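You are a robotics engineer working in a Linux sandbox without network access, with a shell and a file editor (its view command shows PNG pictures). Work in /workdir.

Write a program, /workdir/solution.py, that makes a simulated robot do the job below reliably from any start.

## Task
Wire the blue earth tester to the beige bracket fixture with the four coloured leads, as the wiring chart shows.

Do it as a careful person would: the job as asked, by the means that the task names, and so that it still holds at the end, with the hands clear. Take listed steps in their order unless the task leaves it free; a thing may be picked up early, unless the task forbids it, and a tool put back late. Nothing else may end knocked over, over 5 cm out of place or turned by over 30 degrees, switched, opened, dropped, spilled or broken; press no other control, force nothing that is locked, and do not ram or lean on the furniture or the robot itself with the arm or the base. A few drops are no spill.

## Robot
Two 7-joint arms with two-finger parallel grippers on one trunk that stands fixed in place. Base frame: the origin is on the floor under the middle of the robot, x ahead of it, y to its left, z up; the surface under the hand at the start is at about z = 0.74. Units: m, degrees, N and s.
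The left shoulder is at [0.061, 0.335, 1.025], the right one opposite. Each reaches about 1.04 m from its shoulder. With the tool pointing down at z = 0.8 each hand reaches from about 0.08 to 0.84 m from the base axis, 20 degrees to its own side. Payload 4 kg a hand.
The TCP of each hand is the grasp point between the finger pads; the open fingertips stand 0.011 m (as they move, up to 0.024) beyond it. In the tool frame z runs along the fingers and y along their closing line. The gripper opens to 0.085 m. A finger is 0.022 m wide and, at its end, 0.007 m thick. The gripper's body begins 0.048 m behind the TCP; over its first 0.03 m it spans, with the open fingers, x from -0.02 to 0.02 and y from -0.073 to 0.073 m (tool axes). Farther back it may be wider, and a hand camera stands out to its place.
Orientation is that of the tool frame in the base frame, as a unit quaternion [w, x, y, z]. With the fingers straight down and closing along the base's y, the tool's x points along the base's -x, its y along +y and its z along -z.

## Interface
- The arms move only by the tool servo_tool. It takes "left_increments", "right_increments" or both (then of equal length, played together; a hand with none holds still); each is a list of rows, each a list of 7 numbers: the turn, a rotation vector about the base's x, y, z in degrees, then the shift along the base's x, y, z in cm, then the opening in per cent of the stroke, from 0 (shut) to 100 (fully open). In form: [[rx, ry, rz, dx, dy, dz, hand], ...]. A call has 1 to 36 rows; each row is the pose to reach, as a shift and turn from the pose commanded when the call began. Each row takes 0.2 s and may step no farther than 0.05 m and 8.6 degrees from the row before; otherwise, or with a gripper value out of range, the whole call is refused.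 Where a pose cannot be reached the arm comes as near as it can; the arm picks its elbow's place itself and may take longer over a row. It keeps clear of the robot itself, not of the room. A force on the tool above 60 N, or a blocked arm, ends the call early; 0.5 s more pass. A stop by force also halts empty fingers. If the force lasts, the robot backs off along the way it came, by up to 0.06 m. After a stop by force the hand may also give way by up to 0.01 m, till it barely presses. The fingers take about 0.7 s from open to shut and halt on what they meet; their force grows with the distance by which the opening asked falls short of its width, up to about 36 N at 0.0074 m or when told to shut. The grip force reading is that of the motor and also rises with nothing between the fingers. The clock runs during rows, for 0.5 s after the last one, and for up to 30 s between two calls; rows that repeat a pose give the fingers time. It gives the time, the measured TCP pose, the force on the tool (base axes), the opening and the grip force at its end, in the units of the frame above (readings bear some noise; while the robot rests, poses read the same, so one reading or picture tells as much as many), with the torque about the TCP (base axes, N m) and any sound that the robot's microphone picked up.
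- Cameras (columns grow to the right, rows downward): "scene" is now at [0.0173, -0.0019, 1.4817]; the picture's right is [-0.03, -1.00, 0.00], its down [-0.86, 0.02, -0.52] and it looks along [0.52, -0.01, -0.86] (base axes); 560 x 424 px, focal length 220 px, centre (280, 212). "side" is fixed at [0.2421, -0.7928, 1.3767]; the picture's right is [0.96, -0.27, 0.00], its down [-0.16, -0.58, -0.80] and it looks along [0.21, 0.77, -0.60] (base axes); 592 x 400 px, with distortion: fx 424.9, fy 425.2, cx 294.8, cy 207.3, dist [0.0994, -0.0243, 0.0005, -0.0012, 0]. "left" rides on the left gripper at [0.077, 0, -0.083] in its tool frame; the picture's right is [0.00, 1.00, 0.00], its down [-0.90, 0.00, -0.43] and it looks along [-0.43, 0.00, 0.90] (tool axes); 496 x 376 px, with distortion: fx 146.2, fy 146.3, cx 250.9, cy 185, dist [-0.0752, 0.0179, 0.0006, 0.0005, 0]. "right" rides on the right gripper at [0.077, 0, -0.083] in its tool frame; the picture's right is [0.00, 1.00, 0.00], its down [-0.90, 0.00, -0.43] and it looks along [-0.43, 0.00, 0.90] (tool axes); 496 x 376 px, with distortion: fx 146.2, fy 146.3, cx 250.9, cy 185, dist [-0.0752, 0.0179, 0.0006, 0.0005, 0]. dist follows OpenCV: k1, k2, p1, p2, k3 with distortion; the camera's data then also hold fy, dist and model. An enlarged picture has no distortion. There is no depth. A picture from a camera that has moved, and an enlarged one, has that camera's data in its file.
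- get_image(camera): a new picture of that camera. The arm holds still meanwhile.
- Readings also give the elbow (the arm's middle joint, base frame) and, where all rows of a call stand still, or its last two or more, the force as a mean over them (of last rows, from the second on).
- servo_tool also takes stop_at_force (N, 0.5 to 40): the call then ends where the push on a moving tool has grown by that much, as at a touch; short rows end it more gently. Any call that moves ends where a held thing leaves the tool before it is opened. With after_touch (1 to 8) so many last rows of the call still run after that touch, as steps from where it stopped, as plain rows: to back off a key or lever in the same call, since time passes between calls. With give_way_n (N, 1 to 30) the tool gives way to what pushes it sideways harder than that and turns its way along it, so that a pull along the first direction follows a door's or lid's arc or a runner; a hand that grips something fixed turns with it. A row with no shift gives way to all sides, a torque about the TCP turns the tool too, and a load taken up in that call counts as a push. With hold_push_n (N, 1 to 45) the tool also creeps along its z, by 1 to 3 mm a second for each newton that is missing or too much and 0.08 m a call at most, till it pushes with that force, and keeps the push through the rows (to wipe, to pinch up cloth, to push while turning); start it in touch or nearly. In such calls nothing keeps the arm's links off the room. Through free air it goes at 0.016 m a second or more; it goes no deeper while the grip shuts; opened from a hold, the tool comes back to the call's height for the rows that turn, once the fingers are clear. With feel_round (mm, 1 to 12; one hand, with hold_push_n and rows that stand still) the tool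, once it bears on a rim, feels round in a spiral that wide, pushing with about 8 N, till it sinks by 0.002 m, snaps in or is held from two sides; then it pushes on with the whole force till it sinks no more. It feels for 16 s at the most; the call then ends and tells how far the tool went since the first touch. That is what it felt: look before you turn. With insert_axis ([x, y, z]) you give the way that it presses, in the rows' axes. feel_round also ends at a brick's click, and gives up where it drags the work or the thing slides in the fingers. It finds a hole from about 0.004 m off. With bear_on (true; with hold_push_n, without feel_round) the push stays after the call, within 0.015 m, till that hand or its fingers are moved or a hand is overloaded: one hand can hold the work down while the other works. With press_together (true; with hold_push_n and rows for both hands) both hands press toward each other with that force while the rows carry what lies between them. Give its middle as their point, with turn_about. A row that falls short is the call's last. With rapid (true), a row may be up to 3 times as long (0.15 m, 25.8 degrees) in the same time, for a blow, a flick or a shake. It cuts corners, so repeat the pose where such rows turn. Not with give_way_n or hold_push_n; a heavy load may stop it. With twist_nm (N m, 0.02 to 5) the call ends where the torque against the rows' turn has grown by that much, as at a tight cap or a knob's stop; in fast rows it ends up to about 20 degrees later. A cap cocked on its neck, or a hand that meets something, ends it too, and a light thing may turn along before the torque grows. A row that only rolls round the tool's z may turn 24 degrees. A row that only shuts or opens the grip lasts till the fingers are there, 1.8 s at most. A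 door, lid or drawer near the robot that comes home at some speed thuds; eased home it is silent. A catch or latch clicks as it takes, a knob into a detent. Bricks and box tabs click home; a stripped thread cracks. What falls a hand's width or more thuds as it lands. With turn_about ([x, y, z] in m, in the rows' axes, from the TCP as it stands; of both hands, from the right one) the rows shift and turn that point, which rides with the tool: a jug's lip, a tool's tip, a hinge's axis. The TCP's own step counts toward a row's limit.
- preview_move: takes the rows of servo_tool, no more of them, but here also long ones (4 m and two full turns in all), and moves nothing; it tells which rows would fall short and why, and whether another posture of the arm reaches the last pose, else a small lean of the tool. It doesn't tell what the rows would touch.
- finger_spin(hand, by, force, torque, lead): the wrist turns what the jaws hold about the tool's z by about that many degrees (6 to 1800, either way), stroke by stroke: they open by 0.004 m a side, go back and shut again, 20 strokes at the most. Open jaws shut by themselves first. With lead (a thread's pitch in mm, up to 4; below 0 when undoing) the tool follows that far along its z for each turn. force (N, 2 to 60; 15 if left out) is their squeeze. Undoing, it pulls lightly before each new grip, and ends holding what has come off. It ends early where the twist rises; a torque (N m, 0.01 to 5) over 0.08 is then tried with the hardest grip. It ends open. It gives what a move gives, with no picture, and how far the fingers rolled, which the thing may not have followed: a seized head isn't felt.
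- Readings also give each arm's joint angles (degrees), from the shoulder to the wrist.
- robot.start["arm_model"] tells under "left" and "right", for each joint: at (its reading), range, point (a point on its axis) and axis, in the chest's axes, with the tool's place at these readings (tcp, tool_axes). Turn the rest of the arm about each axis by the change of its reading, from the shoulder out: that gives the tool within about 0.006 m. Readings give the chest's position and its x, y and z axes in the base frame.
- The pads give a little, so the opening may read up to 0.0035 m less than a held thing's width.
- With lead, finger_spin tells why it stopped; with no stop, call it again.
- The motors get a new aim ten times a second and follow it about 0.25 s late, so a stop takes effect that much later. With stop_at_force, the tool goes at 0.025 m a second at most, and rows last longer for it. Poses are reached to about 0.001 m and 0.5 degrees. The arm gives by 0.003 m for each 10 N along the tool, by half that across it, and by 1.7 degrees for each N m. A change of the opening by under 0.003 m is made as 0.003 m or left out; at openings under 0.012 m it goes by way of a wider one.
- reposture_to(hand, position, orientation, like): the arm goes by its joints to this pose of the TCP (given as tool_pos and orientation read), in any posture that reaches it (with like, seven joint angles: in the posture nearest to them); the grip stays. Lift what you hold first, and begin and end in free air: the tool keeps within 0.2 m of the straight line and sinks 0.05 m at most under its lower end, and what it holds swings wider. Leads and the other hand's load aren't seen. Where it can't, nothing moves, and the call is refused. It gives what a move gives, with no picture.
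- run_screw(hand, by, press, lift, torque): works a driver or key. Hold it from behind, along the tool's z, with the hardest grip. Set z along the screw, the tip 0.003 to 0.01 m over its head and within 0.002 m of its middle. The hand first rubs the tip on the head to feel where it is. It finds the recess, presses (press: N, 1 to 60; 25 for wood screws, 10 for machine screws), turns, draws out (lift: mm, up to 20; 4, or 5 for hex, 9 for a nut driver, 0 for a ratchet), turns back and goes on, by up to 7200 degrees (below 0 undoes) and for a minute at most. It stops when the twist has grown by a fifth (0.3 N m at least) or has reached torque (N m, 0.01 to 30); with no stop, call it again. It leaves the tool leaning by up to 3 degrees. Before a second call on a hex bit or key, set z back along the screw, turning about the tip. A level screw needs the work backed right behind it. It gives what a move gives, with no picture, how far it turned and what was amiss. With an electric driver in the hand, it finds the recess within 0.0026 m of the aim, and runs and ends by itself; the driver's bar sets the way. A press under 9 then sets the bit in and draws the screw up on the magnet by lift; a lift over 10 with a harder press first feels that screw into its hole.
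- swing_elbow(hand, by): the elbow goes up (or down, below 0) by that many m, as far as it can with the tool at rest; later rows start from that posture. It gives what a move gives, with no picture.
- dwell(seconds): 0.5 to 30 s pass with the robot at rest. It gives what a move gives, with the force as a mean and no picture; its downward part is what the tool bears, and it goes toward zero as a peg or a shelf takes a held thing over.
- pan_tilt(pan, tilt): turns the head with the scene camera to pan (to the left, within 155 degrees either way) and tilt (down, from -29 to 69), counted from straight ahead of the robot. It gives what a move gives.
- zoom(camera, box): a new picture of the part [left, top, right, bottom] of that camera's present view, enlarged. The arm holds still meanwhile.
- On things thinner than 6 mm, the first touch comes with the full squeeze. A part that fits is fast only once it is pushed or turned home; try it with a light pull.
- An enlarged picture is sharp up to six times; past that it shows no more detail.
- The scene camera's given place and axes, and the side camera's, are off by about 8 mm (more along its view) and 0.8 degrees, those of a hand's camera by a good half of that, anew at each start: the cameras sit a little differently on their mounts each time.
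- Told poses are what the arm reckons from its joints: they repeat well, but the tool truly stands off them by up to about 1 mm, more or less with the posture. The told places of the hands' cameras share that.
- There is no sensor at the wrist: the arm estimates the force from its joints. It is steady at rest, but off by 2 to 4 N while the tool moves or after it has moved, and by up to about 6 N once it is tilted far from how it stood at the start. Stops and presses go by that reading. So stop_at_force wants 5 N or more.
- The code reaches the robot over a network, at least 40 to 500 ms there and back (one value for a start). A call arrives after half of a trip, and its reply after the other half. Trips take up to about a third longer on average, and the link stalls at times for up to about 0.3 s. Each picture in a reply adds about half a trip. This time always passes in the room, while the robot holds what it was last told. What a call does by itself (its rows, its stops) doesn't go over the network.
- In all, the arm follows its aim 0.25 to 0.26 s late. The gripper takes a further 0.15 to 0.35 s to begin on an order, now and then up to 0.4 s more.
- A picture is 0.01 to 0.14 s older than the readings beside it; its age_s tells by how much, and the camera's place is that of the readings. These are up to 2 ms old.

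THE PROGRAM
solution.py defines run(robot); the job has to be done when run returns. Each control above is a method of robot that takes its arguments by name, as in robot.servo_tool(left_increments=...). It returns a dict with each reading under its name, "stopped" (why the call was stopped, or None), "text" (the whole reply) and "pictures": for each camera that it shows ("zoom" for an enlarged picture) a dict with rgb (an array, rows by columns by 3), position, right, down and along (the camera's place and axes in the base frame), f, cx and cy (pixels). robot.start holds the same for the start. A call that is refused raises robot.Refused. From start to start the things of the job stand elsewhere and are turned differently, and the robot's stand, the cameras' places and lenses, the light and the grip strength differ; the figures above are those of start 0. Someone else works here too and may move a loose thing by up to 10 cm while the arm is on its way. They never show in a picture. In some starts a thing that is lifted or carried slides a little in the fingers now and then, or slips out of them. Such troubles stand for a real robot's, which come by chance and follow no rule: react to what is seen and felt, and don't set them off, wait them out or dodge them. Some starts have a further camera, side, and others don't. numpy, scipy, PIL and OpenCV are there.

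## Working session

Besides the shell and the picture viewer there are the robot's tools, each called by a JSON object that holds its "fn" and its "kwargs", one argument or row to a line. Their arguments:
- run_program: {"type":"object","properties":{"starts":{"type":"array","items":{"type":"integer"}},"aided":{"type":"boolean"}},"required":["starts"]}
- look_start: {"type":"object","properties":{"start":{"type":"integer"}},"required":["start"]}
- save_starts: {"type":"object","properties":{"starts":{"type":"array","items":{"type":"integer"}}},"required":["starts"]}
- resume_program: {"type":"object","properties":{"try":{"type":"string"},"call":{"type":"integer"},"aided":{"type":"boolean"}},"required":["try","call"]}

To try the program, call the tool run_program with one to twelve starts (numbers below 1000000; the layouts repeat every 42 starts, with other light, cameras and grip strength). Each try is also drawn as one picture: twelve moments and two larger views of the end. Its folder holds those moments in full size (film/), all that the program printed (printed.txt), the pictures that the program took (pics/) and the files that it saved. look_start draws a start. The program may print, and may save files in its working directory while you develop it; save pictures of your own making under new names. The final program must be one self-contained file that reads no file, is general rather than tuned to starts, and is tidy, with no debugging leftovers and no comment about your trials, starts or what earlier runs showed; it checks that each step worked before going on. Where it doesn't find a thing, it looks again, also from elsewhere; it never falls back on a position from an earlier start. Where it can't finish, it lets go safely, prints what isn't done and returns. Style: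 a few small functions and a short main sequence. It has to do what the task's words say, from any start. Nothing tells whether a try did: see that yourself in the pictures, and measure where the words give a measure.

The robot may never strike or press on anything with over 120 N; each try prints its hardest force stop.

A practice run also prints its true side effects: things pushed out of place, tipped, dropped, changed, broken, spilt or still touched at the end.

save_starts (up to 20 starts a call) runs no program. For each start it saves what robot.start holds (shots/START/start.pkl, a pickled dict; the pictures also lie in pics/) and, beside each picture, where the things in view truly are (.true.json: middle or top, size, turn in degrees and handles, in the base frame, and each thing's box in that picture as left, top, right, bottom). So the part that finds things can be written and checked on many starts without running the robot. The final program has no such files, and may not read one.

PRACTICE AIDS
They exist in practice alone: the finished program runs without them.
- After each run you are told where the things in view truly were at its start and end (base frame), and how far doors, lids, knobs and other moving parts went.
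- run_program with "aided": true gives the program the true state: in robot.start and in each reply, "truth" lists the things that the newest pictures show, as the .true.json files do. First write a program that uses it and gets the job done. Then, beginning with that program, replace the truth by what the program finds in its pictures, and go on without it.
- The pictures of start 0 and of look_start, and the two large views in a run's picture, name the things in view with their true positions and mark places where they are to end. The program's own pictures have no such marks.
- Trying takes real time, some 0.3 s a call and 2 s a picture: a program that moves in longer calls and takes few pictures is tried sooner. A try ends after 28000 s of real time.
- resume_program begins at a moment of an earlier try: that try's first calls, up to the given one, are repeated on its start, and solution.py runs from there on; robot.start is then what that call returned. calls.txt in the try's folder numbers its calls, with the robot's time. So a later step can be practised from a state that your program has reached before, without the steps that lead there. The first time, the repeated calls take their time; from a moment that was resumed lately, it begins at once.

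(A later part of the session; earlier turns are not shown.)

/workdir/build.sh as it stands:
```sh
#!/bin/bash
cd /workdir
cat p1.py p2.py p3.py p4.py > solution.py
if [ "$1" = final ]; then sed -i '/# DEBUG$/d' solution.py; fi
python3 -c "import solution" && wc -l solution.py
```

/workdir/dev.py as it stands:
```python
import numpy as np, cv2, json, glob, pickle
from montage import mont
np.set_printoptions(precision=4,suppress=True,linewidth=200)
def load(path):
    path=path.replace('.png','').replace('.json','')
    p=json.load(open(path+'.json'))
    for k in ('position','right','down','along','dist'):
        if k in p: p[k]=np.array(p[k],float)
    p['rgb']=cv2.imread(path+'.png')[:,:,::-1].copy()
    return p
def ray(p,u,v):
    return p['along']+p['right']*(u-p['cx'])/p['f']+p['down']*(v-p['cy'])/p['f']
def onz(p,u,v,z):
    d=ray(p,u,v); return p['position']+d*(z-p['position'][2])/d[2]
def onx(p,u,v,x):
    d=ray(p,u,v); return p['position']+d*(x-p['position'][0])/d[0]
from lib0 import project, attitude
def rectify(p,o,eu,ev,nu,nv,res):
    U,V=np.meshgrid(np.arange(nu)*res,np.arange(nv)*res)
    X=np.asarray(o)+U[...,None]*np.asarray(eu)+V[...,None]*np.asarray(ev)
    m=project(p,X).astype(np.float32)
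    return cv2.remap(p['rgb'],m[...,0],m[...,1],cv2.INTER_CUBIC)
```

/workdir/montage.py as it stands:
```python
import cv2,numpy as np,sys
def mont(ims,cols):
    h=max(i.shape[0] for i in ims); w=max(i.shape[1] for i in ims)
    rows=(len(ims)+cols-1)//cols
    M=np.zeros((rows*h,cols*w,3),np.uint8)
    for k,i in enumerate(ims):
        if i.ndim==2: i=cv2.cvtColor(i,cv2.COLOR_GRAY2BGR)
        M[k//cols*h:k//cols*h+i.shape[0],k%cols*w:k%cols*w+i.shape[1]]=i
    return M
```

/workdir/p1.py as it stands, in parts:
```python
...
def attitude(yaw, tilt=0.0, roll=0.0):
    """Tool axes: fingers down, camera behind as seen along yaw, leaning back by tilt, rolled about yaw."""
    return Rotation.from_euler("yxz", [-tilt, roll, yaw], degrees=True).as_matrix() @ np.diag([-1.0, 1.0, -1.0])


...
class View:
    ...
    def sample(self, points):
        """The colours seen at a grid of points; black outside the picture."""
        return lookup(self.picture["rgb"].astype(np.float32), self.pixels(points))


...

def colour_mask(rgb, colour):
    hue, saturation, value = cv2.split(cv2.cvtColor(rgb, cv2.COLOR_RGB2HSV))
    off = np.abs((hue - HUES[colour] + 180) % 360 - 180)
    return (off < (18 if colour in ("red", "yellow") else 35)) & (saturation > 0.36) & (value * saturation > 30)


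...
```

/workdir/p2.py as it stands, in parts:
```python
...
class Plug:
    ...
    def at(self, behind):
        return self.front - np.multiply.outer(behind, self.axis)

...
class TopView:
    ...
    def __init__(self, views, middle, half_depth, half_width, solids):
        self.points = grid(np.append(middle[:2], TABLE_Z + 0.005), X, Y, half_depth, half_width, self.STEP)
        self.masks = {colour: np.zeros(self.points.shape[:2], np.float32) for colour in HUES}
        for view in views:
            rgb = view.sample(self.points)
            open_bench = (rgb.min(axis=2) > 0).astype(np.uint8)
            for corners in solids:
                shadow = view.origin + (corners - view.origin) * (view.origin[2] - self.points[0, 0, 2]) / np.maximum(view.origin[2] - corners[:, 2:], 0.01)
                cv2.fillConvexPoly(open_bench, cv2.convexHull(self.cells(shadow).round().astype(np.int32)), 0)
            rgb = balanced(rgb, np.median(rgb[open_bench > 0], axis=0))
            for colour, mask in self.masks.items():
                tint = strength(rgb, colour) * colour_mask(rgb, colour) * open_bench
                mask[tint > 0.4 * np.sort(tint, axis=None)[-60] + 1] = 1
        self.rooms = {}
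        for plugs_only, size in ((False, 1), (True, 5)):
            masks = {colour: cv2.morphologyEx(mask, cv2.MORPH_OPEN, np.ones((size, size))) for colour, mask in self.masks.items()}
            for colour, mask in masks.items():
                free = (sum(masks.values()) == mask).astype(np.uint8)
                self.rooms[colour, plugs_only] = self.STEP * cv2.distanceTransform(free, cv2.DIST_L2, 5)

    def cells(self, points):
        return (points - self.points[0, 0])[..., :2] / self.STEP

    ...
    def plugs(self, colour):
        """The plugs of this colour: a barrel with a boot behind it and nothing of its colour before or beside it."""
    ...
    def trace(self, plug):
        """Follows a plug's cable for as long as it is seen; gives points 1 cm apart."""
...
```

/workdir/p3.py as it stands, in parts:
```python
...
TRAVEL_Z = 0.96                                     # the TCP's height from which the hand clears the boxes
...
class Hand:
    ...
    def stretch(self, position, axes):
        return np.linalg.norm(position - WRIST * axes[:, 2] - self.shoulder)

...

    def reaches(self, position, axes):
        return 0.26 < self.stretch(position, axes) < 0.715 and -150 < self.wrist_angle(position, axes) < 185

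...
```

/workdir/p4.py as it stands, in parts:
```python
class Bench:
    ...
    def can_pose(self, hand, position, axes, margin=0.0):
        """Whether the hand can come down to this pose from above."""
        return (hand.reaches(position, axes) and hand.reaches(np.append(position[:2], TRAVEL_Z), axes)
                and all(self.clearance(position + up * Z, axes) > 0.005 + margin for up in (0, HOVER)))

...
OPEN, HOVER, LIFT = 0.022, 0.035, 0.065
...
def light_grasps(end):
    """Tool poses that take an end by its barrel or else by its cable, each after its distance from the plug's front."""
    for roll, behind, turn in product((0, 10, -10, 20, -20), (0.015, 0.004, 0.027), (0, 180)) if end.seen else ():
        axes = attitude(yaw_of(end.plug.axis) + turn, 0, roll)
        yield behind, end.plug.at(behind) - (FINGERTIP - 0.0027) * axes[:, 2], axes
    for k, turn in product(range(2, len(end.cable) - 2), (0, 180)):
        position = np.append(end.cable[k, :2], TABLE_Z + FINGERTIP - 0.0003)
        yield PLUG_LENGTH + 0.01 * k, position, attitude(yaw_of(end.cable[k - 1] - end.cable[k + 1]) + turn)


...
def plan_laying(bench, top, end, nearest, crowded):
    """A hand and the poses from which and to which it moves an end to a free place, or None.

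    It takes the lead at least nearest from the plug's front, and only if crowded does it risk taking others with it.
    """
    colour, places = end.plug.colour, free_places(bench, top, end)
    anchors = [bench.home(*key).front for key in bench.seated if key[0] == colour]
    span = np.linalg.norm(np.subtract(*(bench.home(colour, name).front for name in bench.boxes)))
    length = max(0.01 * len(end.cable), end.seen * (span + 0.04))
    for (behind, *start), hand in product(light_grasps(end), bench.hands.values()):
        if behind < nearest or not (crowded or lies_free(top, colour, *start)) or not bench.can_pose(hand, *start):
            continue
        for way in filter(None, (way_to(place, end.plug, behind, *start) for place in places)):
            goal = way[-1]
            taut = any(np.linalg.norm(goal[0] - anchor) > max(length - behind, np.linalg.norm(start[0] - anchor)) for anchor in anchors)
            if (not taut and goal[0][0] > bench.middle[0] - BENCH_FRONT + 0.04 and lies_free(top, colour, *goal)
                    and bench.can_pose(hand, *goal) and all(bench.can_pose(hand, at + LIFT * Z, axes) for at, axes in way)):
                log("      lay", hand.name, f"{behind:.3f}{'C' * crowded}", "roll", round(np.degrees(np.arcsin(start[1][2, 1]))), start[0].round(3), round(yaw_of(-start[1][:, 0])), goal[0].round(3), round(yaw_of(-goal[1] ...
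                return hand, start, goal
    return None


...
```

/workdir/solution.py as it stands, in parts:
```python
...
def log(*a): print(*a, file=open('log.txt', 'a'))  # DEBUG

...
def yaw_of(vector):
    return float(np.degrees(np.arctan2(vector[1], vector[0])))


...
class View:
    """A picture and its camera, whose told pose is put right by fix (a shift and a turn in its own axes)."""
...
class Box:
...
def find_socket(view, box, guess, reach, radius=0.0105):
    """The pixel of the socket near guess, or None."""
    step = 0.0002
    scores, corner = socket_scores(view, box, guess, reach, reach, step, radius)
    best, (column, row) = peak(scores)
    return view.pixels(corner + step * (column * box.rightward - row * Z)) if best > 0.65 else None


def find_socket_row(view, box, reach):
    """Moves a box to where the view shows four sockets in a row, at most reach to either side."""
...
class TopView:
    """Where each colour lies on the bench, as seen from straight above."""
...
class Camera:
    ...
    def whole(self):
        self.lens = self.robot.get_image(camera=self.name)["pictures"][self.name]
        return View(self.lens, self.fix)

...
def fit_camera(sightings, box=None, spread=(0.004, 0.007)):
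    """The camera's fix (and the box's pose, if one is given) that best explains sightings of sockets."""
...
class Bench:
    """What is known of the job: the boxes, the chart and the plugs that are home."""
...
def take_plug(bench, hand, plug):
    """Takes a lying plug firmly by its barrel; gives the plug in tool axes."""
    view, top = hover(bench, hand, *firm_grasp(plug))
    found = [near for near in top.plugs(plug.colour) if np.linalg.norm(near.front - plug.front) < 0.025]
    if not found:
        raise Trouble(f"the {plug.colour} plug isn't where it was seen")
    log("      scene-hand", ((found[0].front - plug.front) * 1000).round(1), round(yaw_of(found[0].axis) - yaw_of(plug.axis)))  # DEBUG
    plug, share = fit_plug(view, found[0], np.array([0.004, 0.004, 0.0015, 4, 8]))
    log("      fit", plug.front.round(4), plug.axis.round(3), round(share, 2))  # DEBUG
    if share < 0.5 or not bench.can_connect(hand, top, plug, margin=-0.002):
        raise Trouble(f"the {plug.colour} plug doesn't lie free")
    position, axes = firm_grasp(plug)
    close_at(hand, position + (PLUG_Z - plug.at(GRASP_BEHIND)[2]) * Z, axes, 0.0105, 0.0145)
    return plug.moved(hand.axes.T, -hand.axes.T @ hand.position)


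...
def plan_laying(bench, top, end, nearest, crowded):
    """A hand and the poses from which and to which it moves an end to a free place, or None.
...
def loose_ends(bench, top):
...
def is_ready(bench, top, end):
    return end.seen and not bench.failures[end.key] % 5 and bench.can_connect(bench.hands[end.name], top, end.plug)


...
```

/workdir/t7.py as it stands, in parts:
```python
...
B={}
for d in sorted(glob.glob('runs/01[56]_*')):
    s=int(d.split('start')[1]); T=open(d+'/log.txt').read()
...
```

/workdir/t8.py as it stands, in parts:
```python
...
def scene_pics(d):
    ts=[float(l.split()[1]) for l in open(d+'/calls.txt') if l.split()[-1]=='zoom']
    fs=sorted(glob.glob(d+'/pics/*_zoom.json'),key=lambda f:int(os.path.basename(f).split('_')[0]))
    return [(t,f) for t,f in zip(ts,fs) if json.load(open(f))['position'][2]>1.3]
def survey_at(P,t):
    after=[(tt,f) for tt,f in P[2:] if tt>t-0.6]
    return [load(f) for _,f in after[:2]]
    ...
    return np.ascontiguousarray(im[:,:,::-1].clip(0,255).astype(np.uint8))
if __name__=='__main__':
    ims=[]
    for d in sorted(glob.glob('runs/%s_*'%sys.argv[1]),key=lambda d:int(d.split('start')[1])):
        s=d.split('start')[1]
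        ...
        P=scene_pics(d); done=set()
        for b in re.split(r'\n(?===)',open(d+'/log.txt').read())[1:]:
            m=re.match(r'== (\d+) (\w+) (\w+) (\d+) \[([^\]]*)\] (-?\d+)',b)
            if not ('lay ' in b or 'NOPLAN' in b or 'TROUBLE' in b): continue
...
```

```bash
cd /workdir; cat > state.py <<'E'
# rebuilds what the program knew at a moment of a run
import sys,re,os,pickle,time
from dev import *
import solution as S
from t8 import scene_pics,survey_at
from numpy import array
def state_at(d,t):
    T=open(d+'/log.txt').read()
    line=[l for l in T.split('\n') if 'Box(name' in l][0]
    a,b,c=re.match(r'(\{.*?\)\}) (\{.*\}) (\[.*\])$',line).groups()
    boxes,chart,fixes=eval(a,{'Box':S.Box,'array':array,'np':np}),eval(b),[np.array(f) for f in eval(c,{'array':array})]
    if len(fixes)<3:
        view=S.View(load(scene_pics(d)[0][1])); sight=[]
        for box in boxes.values():
            rough=S.find_socket_row(view,box,0.03)
            sight+=[(view,s,S.find_socket(view,rough,g,0.008)) for s,g in zip(box.sockets,rough.sockets)]
        fixes.append(S.fit_camera([s for s in sight if s[2] is not None],spread=(0.007,0.012))[0])
    seated=set()
    for blk in re.split(r'\n(?===)',T)[1:]:
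        m=re.match(r'== (\d+) (\w+) (\w+)',blk)
        if float(m[1])<t-1 and 'home?' in blk: seated.add((m[2],m[3]))
    return boxes,chart,fixes,seated
class Fake:
    start=pickle.load(open('/workdir/shots/3/start.pkl','rb'))
def bench_at(d,t):
    b=S.Bench(Fake()); b.boxes,b.chart,fixes,b.seated=state_at(d,t)
    middle = np.append(b.middle[:2] + [(S.BOX_DEPTH - S.BENCH_FRONT) / 2, 0], S.TABLE_Z)
    top=S.TopView([S.View(p,fixes[2]) for p in survey_at(scene_pics(d),t)],middle,(S.BOX_DEPTH+S.BENCH_FRONT)/2+0.01,S.BENCH_HALF_WIDTH,b.solids)
    return b,top
if __name__=='__main__':
    if sys.argv[1]=='hook':   # state.py hook DIR T : appends the resume hook to solution.py and tells the call
        d,t=sys.argv[2],float(sys.argv[3]); boxes,chart,fixes,seated=state_at(d,t)
        open('solution.py','a').write(f'''
def RESUME(bench):
    from numpy import array
    bench.boxes, bench.chart, bench.seated = {boxes}, {chart}, {seated or 'set()'}
    for camera, fix in zip([h.camera for h in bench.hands.values()] + [bench.scene], {[f.tolist() for f in fixes]}): camera.fix = array(fix)
    bench.scene.whole()
''')
        print([l.strip() for l in open(d+'/calls.txt') if l[0].isdigit() and abs(float(l.split()[1])-t)<2.5])
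    else:
        S.log=lambda *a: out.append(' '.join(map(str,a))) if 'lay' in str(a[0]) else None
        for d in sorted(glob.glob('runs/%s_*'%sys.argv[1]),key=lambda d:int(d.split('start')[1])):
            if len(sys.argv)>2 and d.split('start')[1] not in sys.argv[2:]: continue
            done=set()
            for blk in re.split(r'\n(?===)',open(d+'/log.txt').read())[1:]:
                m=re.match(r'== (\d+) (\w+) (\w+) \d+ (\[[^\]]*\])',blk)
                if not ('lay ' in blk or 'NOPLAN' in blk) or m[4] in done: continue
                done.add(m[4]); out=[]
                b,top=bench_at(d,float(m[1])); t0=time.time()
                ends=[e for e in S.loose_ends(b,top) if e.key==(m[2],m[3])]
                if not ends: print(d[-7:],m[1],m[2],m[3],'not found'); continue
                e=ends[0]
                if S.is_ready(b,top,e): out=['ready']
                else: S.plan_laying(b,top,e,0,False) or S.plan_laying(b,top,e,0,True)
                print(d[-2:],m[1],m[2][:3],m[3][:3],e.plug.front[:2].round(2),round(S.yaw_of(e.plug.axis)),'' if e.seen else 'UNSEEN',re.sub(r'\s+',' ',' '.join(out)),f'{time.time()-t0:.0f}s',flush=True)
E
nproc; (for s in 5 11 12 13 14 15 16 17 18 19; do python3 state.py 016 $s > view/o$s.txt 2>&1 & done; wait); for s in 5 11 12 13 14 15 16 17 18 19; do cat view/o$s.txt; done | cut -c1-130
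```

```text
2
t5 78 yel fix [ 0.48 -0.38] -80   lay right 0.015 roll 20 [ 0.472 -0.371 0.767] -80 [ 0.381 -0.462 0.767] -75 8s
t5 207 yel tes [0.49 0.14] 60   lay left 0.027 roll 20 [0.474 0.123 0.767] -120 [0.39 0.058 0.767] -105 6s
t5 256 yel tes [0.48 0.08] 40   lay left 0.060 roll 0 [0.431 0.047 0.764] 40 [0.4 0.057 0.764] 75 4s
t5 369 blu tes [0.48 0.07] 70   lay left 0.080 roll 0 [ 0.456 -0.006 0.764] 82 [0.403 0.023 0.764] 87 3s
t5 416 blu fix [ 0.46 -0.43] -70   lay right 0.015 roll 20 [ 0.445 -0.414 0.767] -70 [ 0.386 -0.443 0.767] -75 3s
t5 464 blu fix [ 0.39 -0.27] -10   lay right 0.015 roll 0 [ 0.373 -0.265 0.768] -10 [ 0.377 -0.407 0.768] -45 2s
t5 516 blu tes [0.46 0.06] -50   lay right 0.015 roll 0 [0.454 0.074 0.768] -50 [0.393 0.022 0.768] 45 3s
t5 843 gre fix [ 0.26 -0.3 ] -70   lay left 0.015 roll 0 [ 0.251 -0.287 0.768] -70 [ 0.306 -0.201 0.768] -45 0s
t5 894 gre fix [ 0.28 -0.24] -70   lay left 0.015 roll 0 [ 0.278 -0.229 0.768] -70 [ 0.303 -0.202 0.768] -45 1s
11 64 yel tes [0.59 0.12] 70   lay left 0.015 roll 20 [0.574 0.106 0.767] -110 [0.515 0.105 0.767] -105 8s
11 109 yel fix [ 0.59 -0.51] -70   lay right 0.015 roll 0 [ 0.584 -0.495 0.768] -70 [ 0.495 -0.435 0.768] -75 6s
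11 285 blu fix [ 0.48 -0.3 ] -70   lay right 0.015 roll 0 [ 0.479 -0.283 0.768] -70 [ 0.48 -0.373 0.768] -75 5s
12 58 yel fix [ 0.7  -0.55] -60   lay right 0.015 roll 0 [ 0.694 -0.536 0.768] -60 [ 0.548 -0.504 0.768] -75 8s
12 220 red fix [ 0.58 -0.32] -80   lay right 0.015 roll 0 [ 0.576 -0.303 0.768] -80 [ 0.545 -0.423 0.768] -75 5s
12 441 blu tes [0.46 0.08] 80   lay left 0.004 roll 10 [0.46 0.08 0.767] -100 [0.49 0.051 0.767] -105 4s
13 53 yel tes [0.59 0.12] 70   lay left 0.027 roll 20 [0.575 0.095 0.767] -110 [0.427 0.094 0.767] -105 7s
13 94 yel tes [0.58 0.05] 60   lay left 0.027 roll -10 [0.565 0.031 0.767] 60 [0.421 0.087 0.767] 75 6s
13 211 yel fix [ 0.62 -0.44] -60   lay right 0.004 roll 10 [ 0.614 -0.44 0.767] -60 [ 0.495 -0.438 0.767] -75 7s
13 305 blu tes [0.58 0.21] 60   lay left 0.015 roll 10 [0.571 0.203 0.767] -120 [0.424 0.291 0.767] -105 4s
13 455 blu fix [ 0.49 -0.28] -80   lay right 0.015 roll 0 [ 0.49 -0.268 0.768] -80 [ 0.459 -0.298 0.768] -75 3s
13 520 blu fix [ 0.49 -0.3 ] -100   lay right 0.015 roll 0 [ 0.489 -0.283 0.768] -100 [ 0.452 -0.313 0.768] -75 2s
13 561 blu fix [ 0.35 -0.24] 170   lay left 0.015 roll 0 [ 0.361 -0.239 0.768] 170 [ 0.41 -0.222 0.768] -105 2s
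13 598 blu fix [ 0.37 -0.21] -170   lay left 0.015 roll 0 [ 0.384 -0.211 0.768] -170 [ 0.403 -0.229 0.768] -105 1s
13 734 blu fix [ 0.37 -0.21] 180   lay left 0.015 roll 0 [ 0.385 -0.209 0.768] 180 [ 0.404 -0.225 0.768] -105 1s
14 59 yel tes [0.65 0.14] 70   lay right 0.250 roll 0 [ 0.648 -0.1 0.764] 94 [ 0.569 -0.246 0.764] 94 8s
14 121 yel tes [0.64 0.01] 50   lay left 0.027 roll -10 [ 0.619 -0.009 0.767] 50 [0.538 0.075 0.767] 75 6s
14 240 yel fix [ 0.68 -0.44] -60   lay right 0.004 roll 10 [ 0.671 -0.436 0.767] -60 [ 0.55 -0.468 0.767] -45 6s
start14 373 red fixture not found
14 460 red fix [ 0.53 -0.28] -93 UNSEEN  lay left 0.410 roll 0 [0.538 0.09 0.764] -142 [0.693 0.286 0.764] -142 4s
14 513 red fix [ 0.56 -0.16] -60   lay right 0.015 roll 0 [ 0.551 -0.152 0.768] -60 [ 0.435 -0.21 0.768] -75 2s
14 556 red fix [ 0.56 -0.16] -60   lay right 0.015 roll 0 [ 0.551 -0.152 0.768] -60 [ 0.435 -0.24 0.768] -75 2s
14 648 blu tes [0.53 0.14] 70   lay left 0.015 roll 0 [0.527 0.121 0.768] 70 [0.529 0.031 0.768] 75 2s
15 49 blu tes [0.63 0.07] 80   lay right 0.150 roll 0 [ 0.606 -0.075 0.764] -96 [ 0.462 -0.094 0.764] -96 7s
15 94 blu tes [ 0.53 -0.1 ] 40   lay left 0.015 roll 0 [ 0.517 -0.112 0.768] 40 [ 0.464 -0.027 0.768] 75 6s
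15 154 yel fix [ 0.62 -0.37] -67 UNSEEN  lay right 0.130 roll 0 [ 0.575 -0.251 0.764] -90 [ 0.44 -0.286 0.764] -90 5s
15 211 red fix [ 0.51 -0.17] -50  ready 3s
15 248 yel fix [ 0.6  -0.34] -70   lay right 0.015 roll 0 [ 0.59 -0.327 0.768] -70 [ 0.532 -0.386 0.768] -75 5s
15 285 red fix [ 0.5  -0.17] -50   lay left 0.015 roll 0 [ 0.494 -0.154 0.768] -50 [ 0.463 -0.125 0.768] -45 3s
15 322 red tes [0.68 0.26] 60   lay left 0.015 roll 0 [0.674 0.251 0.768] 60 [0.551 0.313 0.768] 45 3s
15 363 blu tes [ 0.42 -0.05] 90   lay left 0.015 roll 0 [ 0.416 -0.063 0.768] 90 [ 0.51 -0.062 0.768] 105 2s
15 465 blu fix [ 0.66 -0.43] -50   lay right 0.015 roll 20 [ 0.645 -0.418 0.767] -50 [ 0.554 -0.42 0.767] -45 1s
15 554 red tes [0.66 0.13] 80   lay left 0.140 roll 0 [0.588 0.022 0.764] 10 [0.428 0.009 0.764] 10 1s
15 596 red tes [0.63 0.01] 50   lay right 0.160 roll 0 [ 0.501 -0.053 0.764] -2 [ 0.491 -0.2 0.764] -2 1s
15 767 red tes [ 0.58 -0.05] 40   lay left 0.015 roll 0 [ 0.566 -0.055 0.768] 40 [0.537 0.124 0.768] 45 1s
15 1025 red tes [ 0.43 -0.11] -150   lay left 0.015 roll 0 [ 0.442 -0.106 0.768] -150 [0.433 0.112 0.768] 105 0s
15 1053 red tes [ 0.42 -0.12] -140   lay left 0.015 roll 0 [ 0.433 -0.108 0.768] -140 [0.485 0.108 0.768] 105 0s
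15 1071 red fix [ 0.49 -0.12] 0  ready 0s
15 1095 red tes [ 0.42 -0.11] -150   lay left 0.015 roll 0 [ 0.433 -0.106 0.768] -150 [0.424 0.112 0.768] 105 0s
15 1095 red fix [ 0.49 -0.12] 0  ready 0s
15 1188 red tes [ 0.53 -0.22] -80   lay right 0.015 roll 0 [ 0.529 -0.205 0.768] -80 [0.461 0.009 0.768] 45 0s
16 420 gre fix [ 0.32 -0.48] -70   lay right 0.015 roll 0 [ 0.313 -0.466 0.768] -70 [ 0.344 -0.436 0.768] -75 3s
16 465 gre fix [ 0.31 -0.43] -80   lay right 0.015 roll 0 [ 0.307 -0.411 0.768] -80 [ 0.336 -0.381 0.768] -75 2s
17 48 yel tes [0.64 0.18] 70   lay left 0.015 roll 20 [0.63 0.165 0.767] -110 [0.541 0.104 0.767] -105 7s
18 94 yel fix [ 0.53 -0.27] -61 UNSEEN  lay right 0.170 roll 0 [ 0.486 -0.113 0.764] -90 [ 0.535 -0.015 0.764] -90 8s
18 163 yel fix [ 0.49 -0.46] -34 UNSEEN  lay right 0.160 roll 0 [ 0.379 -0.347 0.764] -76 [ 0.387 -0.261 0.764] -76 6s
18 231 blu tes [0.51 0.09] 40   lay left 0.027 roll 0 [0.485 0.069 0.768] 40 [0.487 0.157 0.768] 45 4s
18 301 blu tes [0.51 0.09] 50   lay left 0.110 roll 0 [ 0.457 -0.006 0.764] 84 [ 0.505 -0.107 0.764] 84 5s
18 391 blu tes [ 0.52 -0.03] 30  ready 3s
18 558 yel fix [ 0.49 -0.37] -40  ready 3s
19 122 yel tes [0.49 0.16] 70   lay left 0.015 roll 0 [0.486 0.147 0.768] 70 [0.427 0.117 0.768] 75 9s
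19 182 yel tes [0.48 0.01] 80   lay left 0.015 roll 0 [ 0.478 -0.006 0.768] 80 [0.447 0.025 0.768] 75 6s
19 225 yel tes [ 0.4  -0.08] 40   lay left 0.015 roll 0 [ 0.39 -0.09 0.768] 40 [0.398 0.025 0.768] 75 6s
19 520 gre fix [ 0.33 -0.3 ] -70   lay right 0.004 roll 0 [ 0.332 -0.3 0.768] -70 [ 0.393 -0.329 0.768] -75 3s
19 678 yel tes [ 0.51 -0.1 ] 10   lay left 0.004 roll 0 [ 0.503 -0.097 0.768] 10 [0.444 0.051 0.768] 45 2s
```

```bash
cd /workdir; python3 - <<'E'
def sub(f,a,b):
    s=open(f).read(); assert s.count(a)==1,(f,a,s.count(a)); open(f,'w').write(s.replace(a,b))
sub('p4.py','''    for roll, behind, turn in product((0, 10, -10, 20, -20), (0.015, 0.004, 0.027), (0, 180)) if end.seen else ():
        axes = attitude(yaw_of(end.plug.axis) + turn, 0, roll)
''','''    for roll, behind in product((0, 10, -10, 20, -20), (0.015, 0.004, 0.027)) if end.seen else ():
        axes = attitude(yaw_of(end.plug.axis), 0, roll)
''')
sub('p4.py','''    for k, turn in product(range(2, len(end.cable) - 2), (0, 180)):''','''    for k in range(2, len(end.cable) - 2):''')
sub('p4.py','end.cable[k + 1]) + turn)','end.cable[k + 1]))')
sub('p4.py','''    for (behind, *start), hand in product(light_grasps(end), bench.hands.values()):
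''','''    hands = sorted(bench.hands.values(), key=lambda hand: hand is not bench.hands[end.name])
    for (behind, position, axes), hand, flip in product(light_grasps(end), hands, (1, -1)):
        start = position, axes * [flip, flip, 1]
''')
sub('p4.py','''        return (hand.reaches(position, axes) and hand.reaches(np.append(position[:2], TRAVEL_Z), axes)
''','''        return (hand.reaches(position, axes, 2 * margin) and hand.reaches(np.append(position[:2], TRAVEL_Z), axes, 2 * margin)
''')
sub('p4.py','at + LIFT * Z, axes) for at, axes in way','pose[0] + LIFT * Z, pose[1]) for pose in way')
sub('p3.py','''    def reaches(self, position, axes):
        return 0.26 < self.stretch(position, axes) < 0.715 and''','''    def reaches(self, position, axes, margin):
        return 0.26 + margin < self.stretch(position, axes) < 0.715 - margin and''')
E
./build.sh; cat > t9.py <<'E'
import sys
from state import *
ims=[]
for a in sys.argv[1:]:
    r,s,t=a.split(':'); d=f'runs/{r}_start{s}'
    b,top=bench_at(d,float(t)); fix=state_at(d,float(t))[2][2]
    vs=[S.View(p,fix).sample(top.points) for p in survey_at(scene_pics(d),float(t))]
    rgb=np.where(vs[0].min(axis=2,keepdims=True)>0,vs[0],vs[1])
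    m=np.zeros_like(rgb)
    for c,col in dict(red=(255,0,0),yellow=(255,255,0),green=(0,255,0),blue=(60,90,255)).items():
        m[top.masks[c]>0]=col
        for p in top.plugs(c): cv2.circle(m,tuple(top.cells(p.front).round().astype(int).tolist()),3,(255,255,255),1)
    f=lambda im: np.ascontiguousarray(im.transpose(1,0,2)[::-1,::-1,::-1].clip(0,255).astype(np.uint8))[70:,40:-40]
    ims+=[f(rgb),f(m)]
    print(a,{c:len(top.plugs(c)) for c in S.HUES})
cv2.imwrite('view/a.png',mont(ims,2))
E
python3 t9.py 016:18:50 016:14:373 016:15:154 016:15:1188
```

```text
1047 solution.py
016:18:50 {'red': 2, 'yellow': 1, 'green': 2, 'blue': 2}
016:14:373 {'red': 0, 'yellow': 0, 'green': 2, 'blue': 2}
016:15:154 {'red': 2, 'yellow': 1, 'green': 2, 'blue': 2}
016:15:1188 {'red': 1, 'yellow': 0, 'green': 0, 'blue': 0}
```

View /workdir/view/a.png

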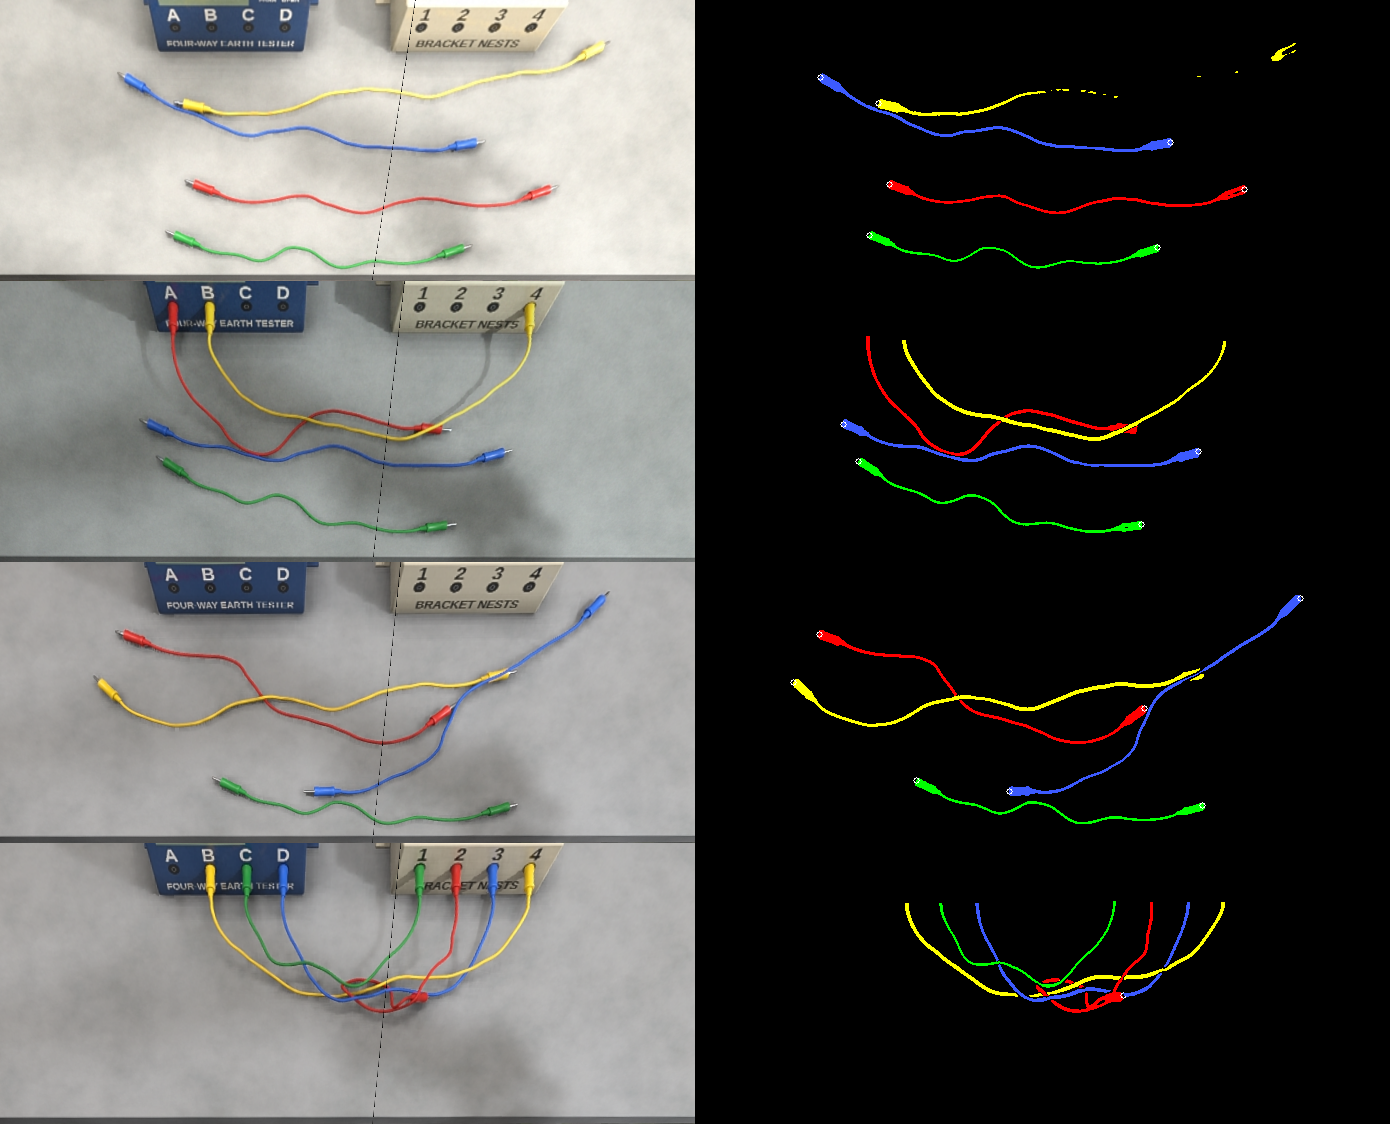

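```bash
cd /workdir; python3 - <<'E'
def sub(f,a,b):
    s=open(f).read(); assert s.count(a)==1,(f,a,s.count(a)); open(f,'w').write(s.replace(a,b))
sub('p1.py','''def colour_mask(rgb, colour):''','''def colour_mask(rgb, colour, least=0.36):''')
sub('p1.py','''(saturation > 0.36) & (value * saturation > 30)''','''(saturation > least) & (value * saturation > 80 * least)''')
sub('p2.py','''colour_mask(rgb, colour) * open_bench
                mask[tint > 0.4 * np.sort(tint, axis=None)[-60] + 1] = 1''','''colour_mask(rgb, colour, 0.2) * open_bench
                mask[tint > np.maximum(0.45 * cv2.dilate(tint, np.ones((7, 7))), 0.2 * np.sort(tint, axis=None)[-60] + 1)] = 1''')
E
./build.sh; python3 t9.py 016:18:50 016:14:360 016:11:60 016:15:1188
cat > t10.py <<'E'
# plug detection on every first survey, against the truth
from state import *
import importlib.util
for d in sorted(glob.glob('runs/01[56]_*'),key=lambda d:int(d.split('start')[1])):
    try: t=float(re.search(r'== (\d+)',open(d+'/log.txt').read())[1])
    except: continue
    s=d.split('start')[1]
    P=scene_pics(d); b,top=bench_at(d,P[2][0])
    th=[x for c in ('scene','left','right') for x in json.load(open(f'shots/{s}/pics/000_{c}.true.json'))['things']]
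    out=[]
    for c in S.HUES:
        tr=np.array([x['centre'] for x in th if x['name']==c+' plug'])
        out.append([round(1000*np.linalg.norm(tr-p.at(0.012),axis=1).min()) for p in top.plugs(c)]+[f'n{len(top.trace(p))}' for p in top.plugs(c)]+[int(top.masks[c].sum())])
    print(s,str(out).replace("'",""),flush=True)
E
python3 t10.py 2>&1 | tail -22
```

```text
1047 solution.py
016:18:50 {'red': 2, 'yellow': 2, 'green': 2, 'blue': 2}
016:14:360 {'red': 1, 'yellow': 0, 'green': 2, 'blue': 2}
016:11:60 {'red': 2, 'yellow': 2, 'green': 2, 'blue': 2}
016:15:1188 {'red': 1, 'yellow': 0, 'green': 0, 'blue': 0}
1 [[2, 2, n53, n52, 1416], [4, 3, n63, n63, 1898], [2, 1, n43, n43, 1137], [1, 3, n53, n53, 1522]]
2 [[2, 5, n52, n52, 1454], [2, 5, n62, n62, 1920], [3, 5, n43, n43, 1177], [4, 4, n52, n53, 1583]]
3 [[4, 2, n53, n53, 1458], [7, 3, n63, n63, 1933], [3, 2, n43, n43, 1177], [4, 4, n53, n53, 1626]]
4 [[4, 3, n53, n52, 1467], [6, 4, n63, n63, 2011], [3, 5, n43, n43, 1182], [2, 4, n53, n53, 1634]]
5 [[4, 2, n53, n53, 1391], [2, 5, n63, n63, 1894], [2, 1, n43, n43, 1108], [1, 6, n53, n53, 1595]]
6 [[1, 5, n52, n52, 1392], [3, 5, n62, n62, 1813], [4, 2, n43, n43, 1112], [1, 5, n53, n53, 1627]]
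7 [[3, 3, n53, n53, 1520], [5, n63, 1812], [1, 5, n43, n43, 1203], [3, 3, n53, n52, 1746]]
8 [[3, 1, n53, n52, 1546], [6, 3, n63, n63, 2123], [2, 4, n43, n43, 1229], [3, 4, n53, n53, 1754]]
9 [[4, 2, n52, n52, 1487], [3, 6, n63, n63, 1926], [4, 3, n43, n43, 1192], [3, 4, n53, n53, 1527]]
10 [[2, 6, n53, n53, 1455], [3, 8, n63, n63, 1691], [3, 3, n43, n43, 1179], [4, 7, n53, n53, 1692]]
11 [[1, 7, n53, n53, 1487], [2, 6, n63, n63, 1985], [3, 2, n43, n43, 1161], [5, 4, n53, n53, 1567]]
12 [[4, 2, n52, n53, 1609], [8, 3, n63, n63, 2055], [5, 3, n43, n43, 1228], [6, 4, n53, n53, 1501]]
13 [[2, 2, n53, n53, 1580], [2, 7, n63, n63, 2061], [4, 2, n43, n43, 1178], [1, 5, n53, n53, 1534]]
14 [[2, 7, n53, n53, 1651], [3, 3, n63, n63, 2098], [1, 4, n43, n43, 1215], [3, 5, n53, n53, 1532]]
15 [[3, 4, n53, n52, 1558], [3, 3, n63, n63, 1940], [4, 5, n43, n43, 1191], [5, 5, n53, n53, 1591]]
16 [[3, 6, n53, n53, 1514], [5, 5, n63, n63, 1924], [1, 6, n43, n43, 1169], [5, 4, n53, n53, 1569]]
17 [[5, 2, n53, n53, 1498], [5, 4, n63, n63, 2058], [1, 4, n43, n43, 1223], [2, 5, n53, n53, 1610]]
18 [[2, 4, n52, n52, 1528], [2, 3, n63, n62, 2043], [4, 3, n43, n43, 1164], [2, 3, n53, n53, 1674]]
19 [[1, 3, n52, n52, 1434], [1, 4, n62, n62, 1762], [2, 3, n43, n43, 1161], [5, 2, n53, n53, 1583]]
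```

View /workdir/view/a.png

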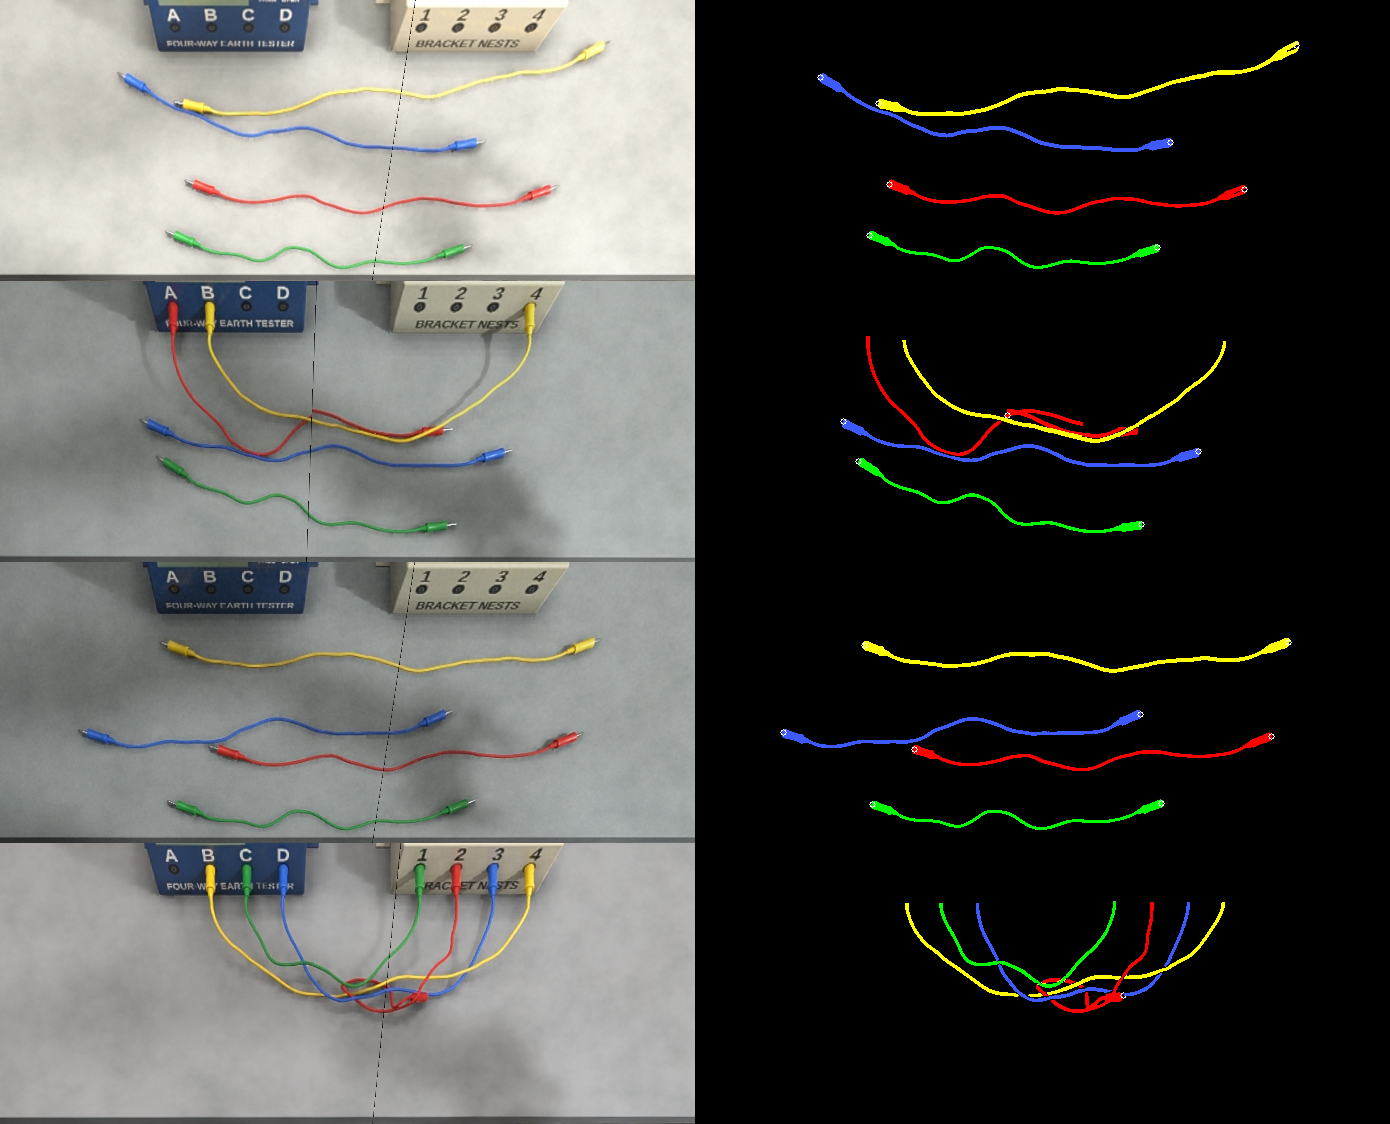

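```bash
cd /workdir; ./build.sh; python3 state.py hook runs/016_start15 1188; grep '==' runs/016_start15/log.txt | tail -2
```

```text
1047 solution.py
['608 1188.4 s reposture_to', '609 1188.5 s zoom', '610 1188.7 s zoom', '611 1190.4 s zoom']
== 1188 red tester 22 [ 0.531 -0.22   0.746] -80 True 1
== 1188 red tester 23 [ 0.531 -0.22   0.746] -80 True 1
```

{"fn": "resume_program", "kwargs": {
  "try": "016_start15",
  "call": 610
}}

```text
start 15: the program crashed; ended at 1189 s after 0 calls; force stops 0; side effects: none; picture: runs/017_start15/film.png
truly, at the start (base frame, m): red test lead middle [0.556, -0.01, 0.743]; red plug middle [0.646, 0.223, 0.746], turned -20.0 degrees; red plug middle [0.53, -0.241, 0.746], turned -144.0 degrees; yellow test lead middle [0.581, -0.056, 0.744]; yellow plug middle [0.593, 0.243, 0.746], turned -17.0 degrees; yellow plug middle [0.59, -0.355, 0.746], turned -161.0 degrees; green test lead middle [0.387, -0.123, 0.743]; green plug middle [0.423, 0.078, 0.746], turned -25.0 degrees; green plug middle [0.387, -0.328, 0.746], turned -165.0 degrees; blue test lead middle [0.626, -0.199, 0.743]; blue plug middle [0.621, 0.055, 0.746], turned -16.0 degrees; blue plug middle [0.67, -0.45, 0.746], turned -154.0 degrees
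truly, at the end (base frame, m): red test lead middle [0.538, -0.174, 0.767]; red plug middle [0.673, -0.249, 0.785], turned 90.0 degrees; red plug middle [0.519, -0.205, 0.758], turned -50.0 degrees; yellow test lead middle [0.568, -0.125, 0.761]; yellow plug middle [0.673, 0.101, 0.785], turned 90.0 degrees; yellow plug middle [0.673, -0.353, 0.785], turned 90.0 degrees; green test lead middle [0.578, -0.075, 0.772]; green plug middle [0.673, 0.049, 0.785], turned -90.0 degrees; green plug middle [0.672, -0.197, 0.785], turned -90.0 degrees; blue test lead middle [0.561, -0.153, 0.764]; blue plug middle [0.673, -0.003, 0.785], turned -90.0 degrees; blue plug middle [0.673, -0.301, 0.785], turned -90.0 degrees; ring gauge middle [0.425, -0.89, 0.751], turned -90.0 degrees
Traceback (most recent call last):
  File "solution.py", line 1032, in run
    bench = Bench(robot)
  File "solution.py", line 583, in __init__
    self.scene = Camera(robot, "scene")
                 ~~~~~~^^^^^^^^^^^^^^^^
  File "solution.py", line 413, in __init__
    self.lens = robot.start["pictures"][name]
                ~~~~~~~~~~~~~~~~~~~~~~~^^^^^^
KeyError: 'scene'
```

```bash
cd /workdir; python3 - <<'E'
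from state import *
d='runs/015_start7'; print(scene_pics(d)[2][0])
E
python3 t9.py 015:7:$(python3 -c "
from state import *
print(scene_pics('runs/015_start7')[2][0])")
```

```text
52.4
015:7:52.4 {'red': 2, 'yellow': 1, 'green': 2, 'blue': 2}
```

```bash
cd /workdir; python3 - <<'E'
def sub(f,a,b):
    s=open(f).read(); assert s.count(a)==1,(f,a,s.count(a)); open(f,'w').write(s.replace(a,b))
sub('p4.py','''    bench = Bench(robot)
    if "RESUME" in globals(): RESUME(bench)  # DEBUG
''','''    if "RESUME" in globals(): robot.start = dict(robot.dwell(seconds=0.5), pictures={n: robot.get_image(camera=n)["pictures"][n] for n in ("scene", "left", "right")})  # DEBUG
    bench = Bench(robot)
    if "RESUME" in globals(): RESUME(bench)  # DEBUG
''')
E
./build.sh; python3 state.py hook runs/016_start15 1188
```

```text
1048 solution.py
['608 1188.4 s reposture_to', '609 1188.5 s zoom', '610 1188.7 s zoom', '611 1190.4 s zoom']
```

View /workdir/view/a.png

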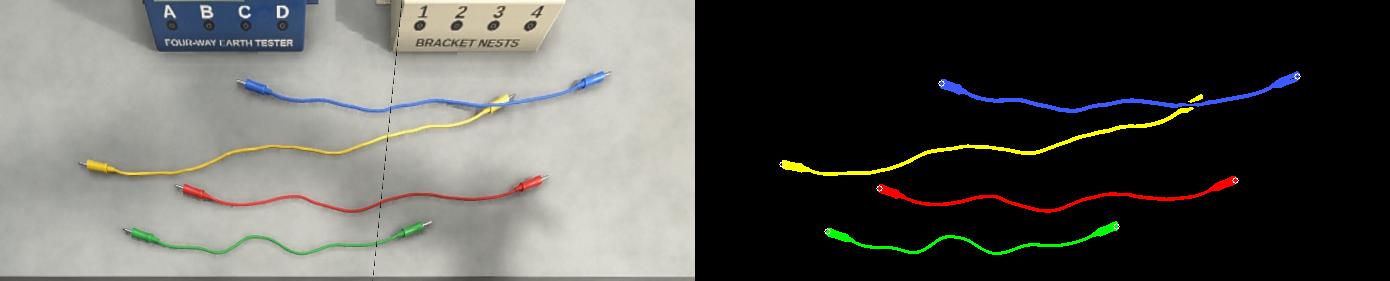

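{"fn": "resume_program", "kwargs": {
  "try": "016_start15",
  "call": 610
}}

```text
start 15: the program ran to its end; ended at 1479 s after 157 calls; force stops 0; side effects: none; picture: runs/018_start15/film.png
truly, at the start (base frame, m): red test lead middle [0.556, -0.01, 0.743]; red plug middle [0.646, 0.223, 0.746], turned -20.0 degrees; red plug middle [0.53, -0.241, 0.746], turned -144.0 degrees; yellow test lead middle [0.581, -0.056, 0.744]; yellow plug middle [0.593, 0.243, 0.746], turned -17.0 degrees; yellow plug middle [0.59, -0.355, 0.746], turned -161.0 degrees; green test lead middle [0.387, -0.123, 0.743]; green plug middle [0.423, 0.078, 0.746], turned -25.0 degrees; green plug middle [0.387, -0.328, 0.746], turned -165.0 degrees; blue test lead middle [0.626, -0.199, 0.743]; blue plug middle [0.621, 0.055, 0.746], turned -16.0 degrees; blue plug middle [0.67, -0.45, 0.746], turned -154.0 degrees
truly, at the end (base frame, m): red test lead middle [0.615, -0.044, 0.786]; red plug middle [0.673, -0.249, 0.785], turned 89.0 degrees; red plug middle [0.673, 0.152, 0.785], turned -89.0 degrees; yellow test lead middle [0.602, -0.094, 0.775]; yellow plug middle [0.673, -0.353, 0.785], turned 89.0 degrees; green test lead middle [0.592, -0.057, 0.766]; green plug middle [0.672, -0.197, 0.785], turned -90.0 degrees; blue test lead middle [0.587, -0.132, 0.767]; blue plug middle [0.673, -0.301, 0.785], turned -90.0 degrees; ring gauge middle [0.425, -0.89, 0.751], turned -90.0 degrees
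Trying again: the fingers met something on their way down
Trying again: the lead caught on something or slipped out
Trying again: the lead caught on something or slipped out
Trying again: the lead caught on something or slipped out
Trying again: no loose end can be taken
All four leads are wired as the chart shows.
```

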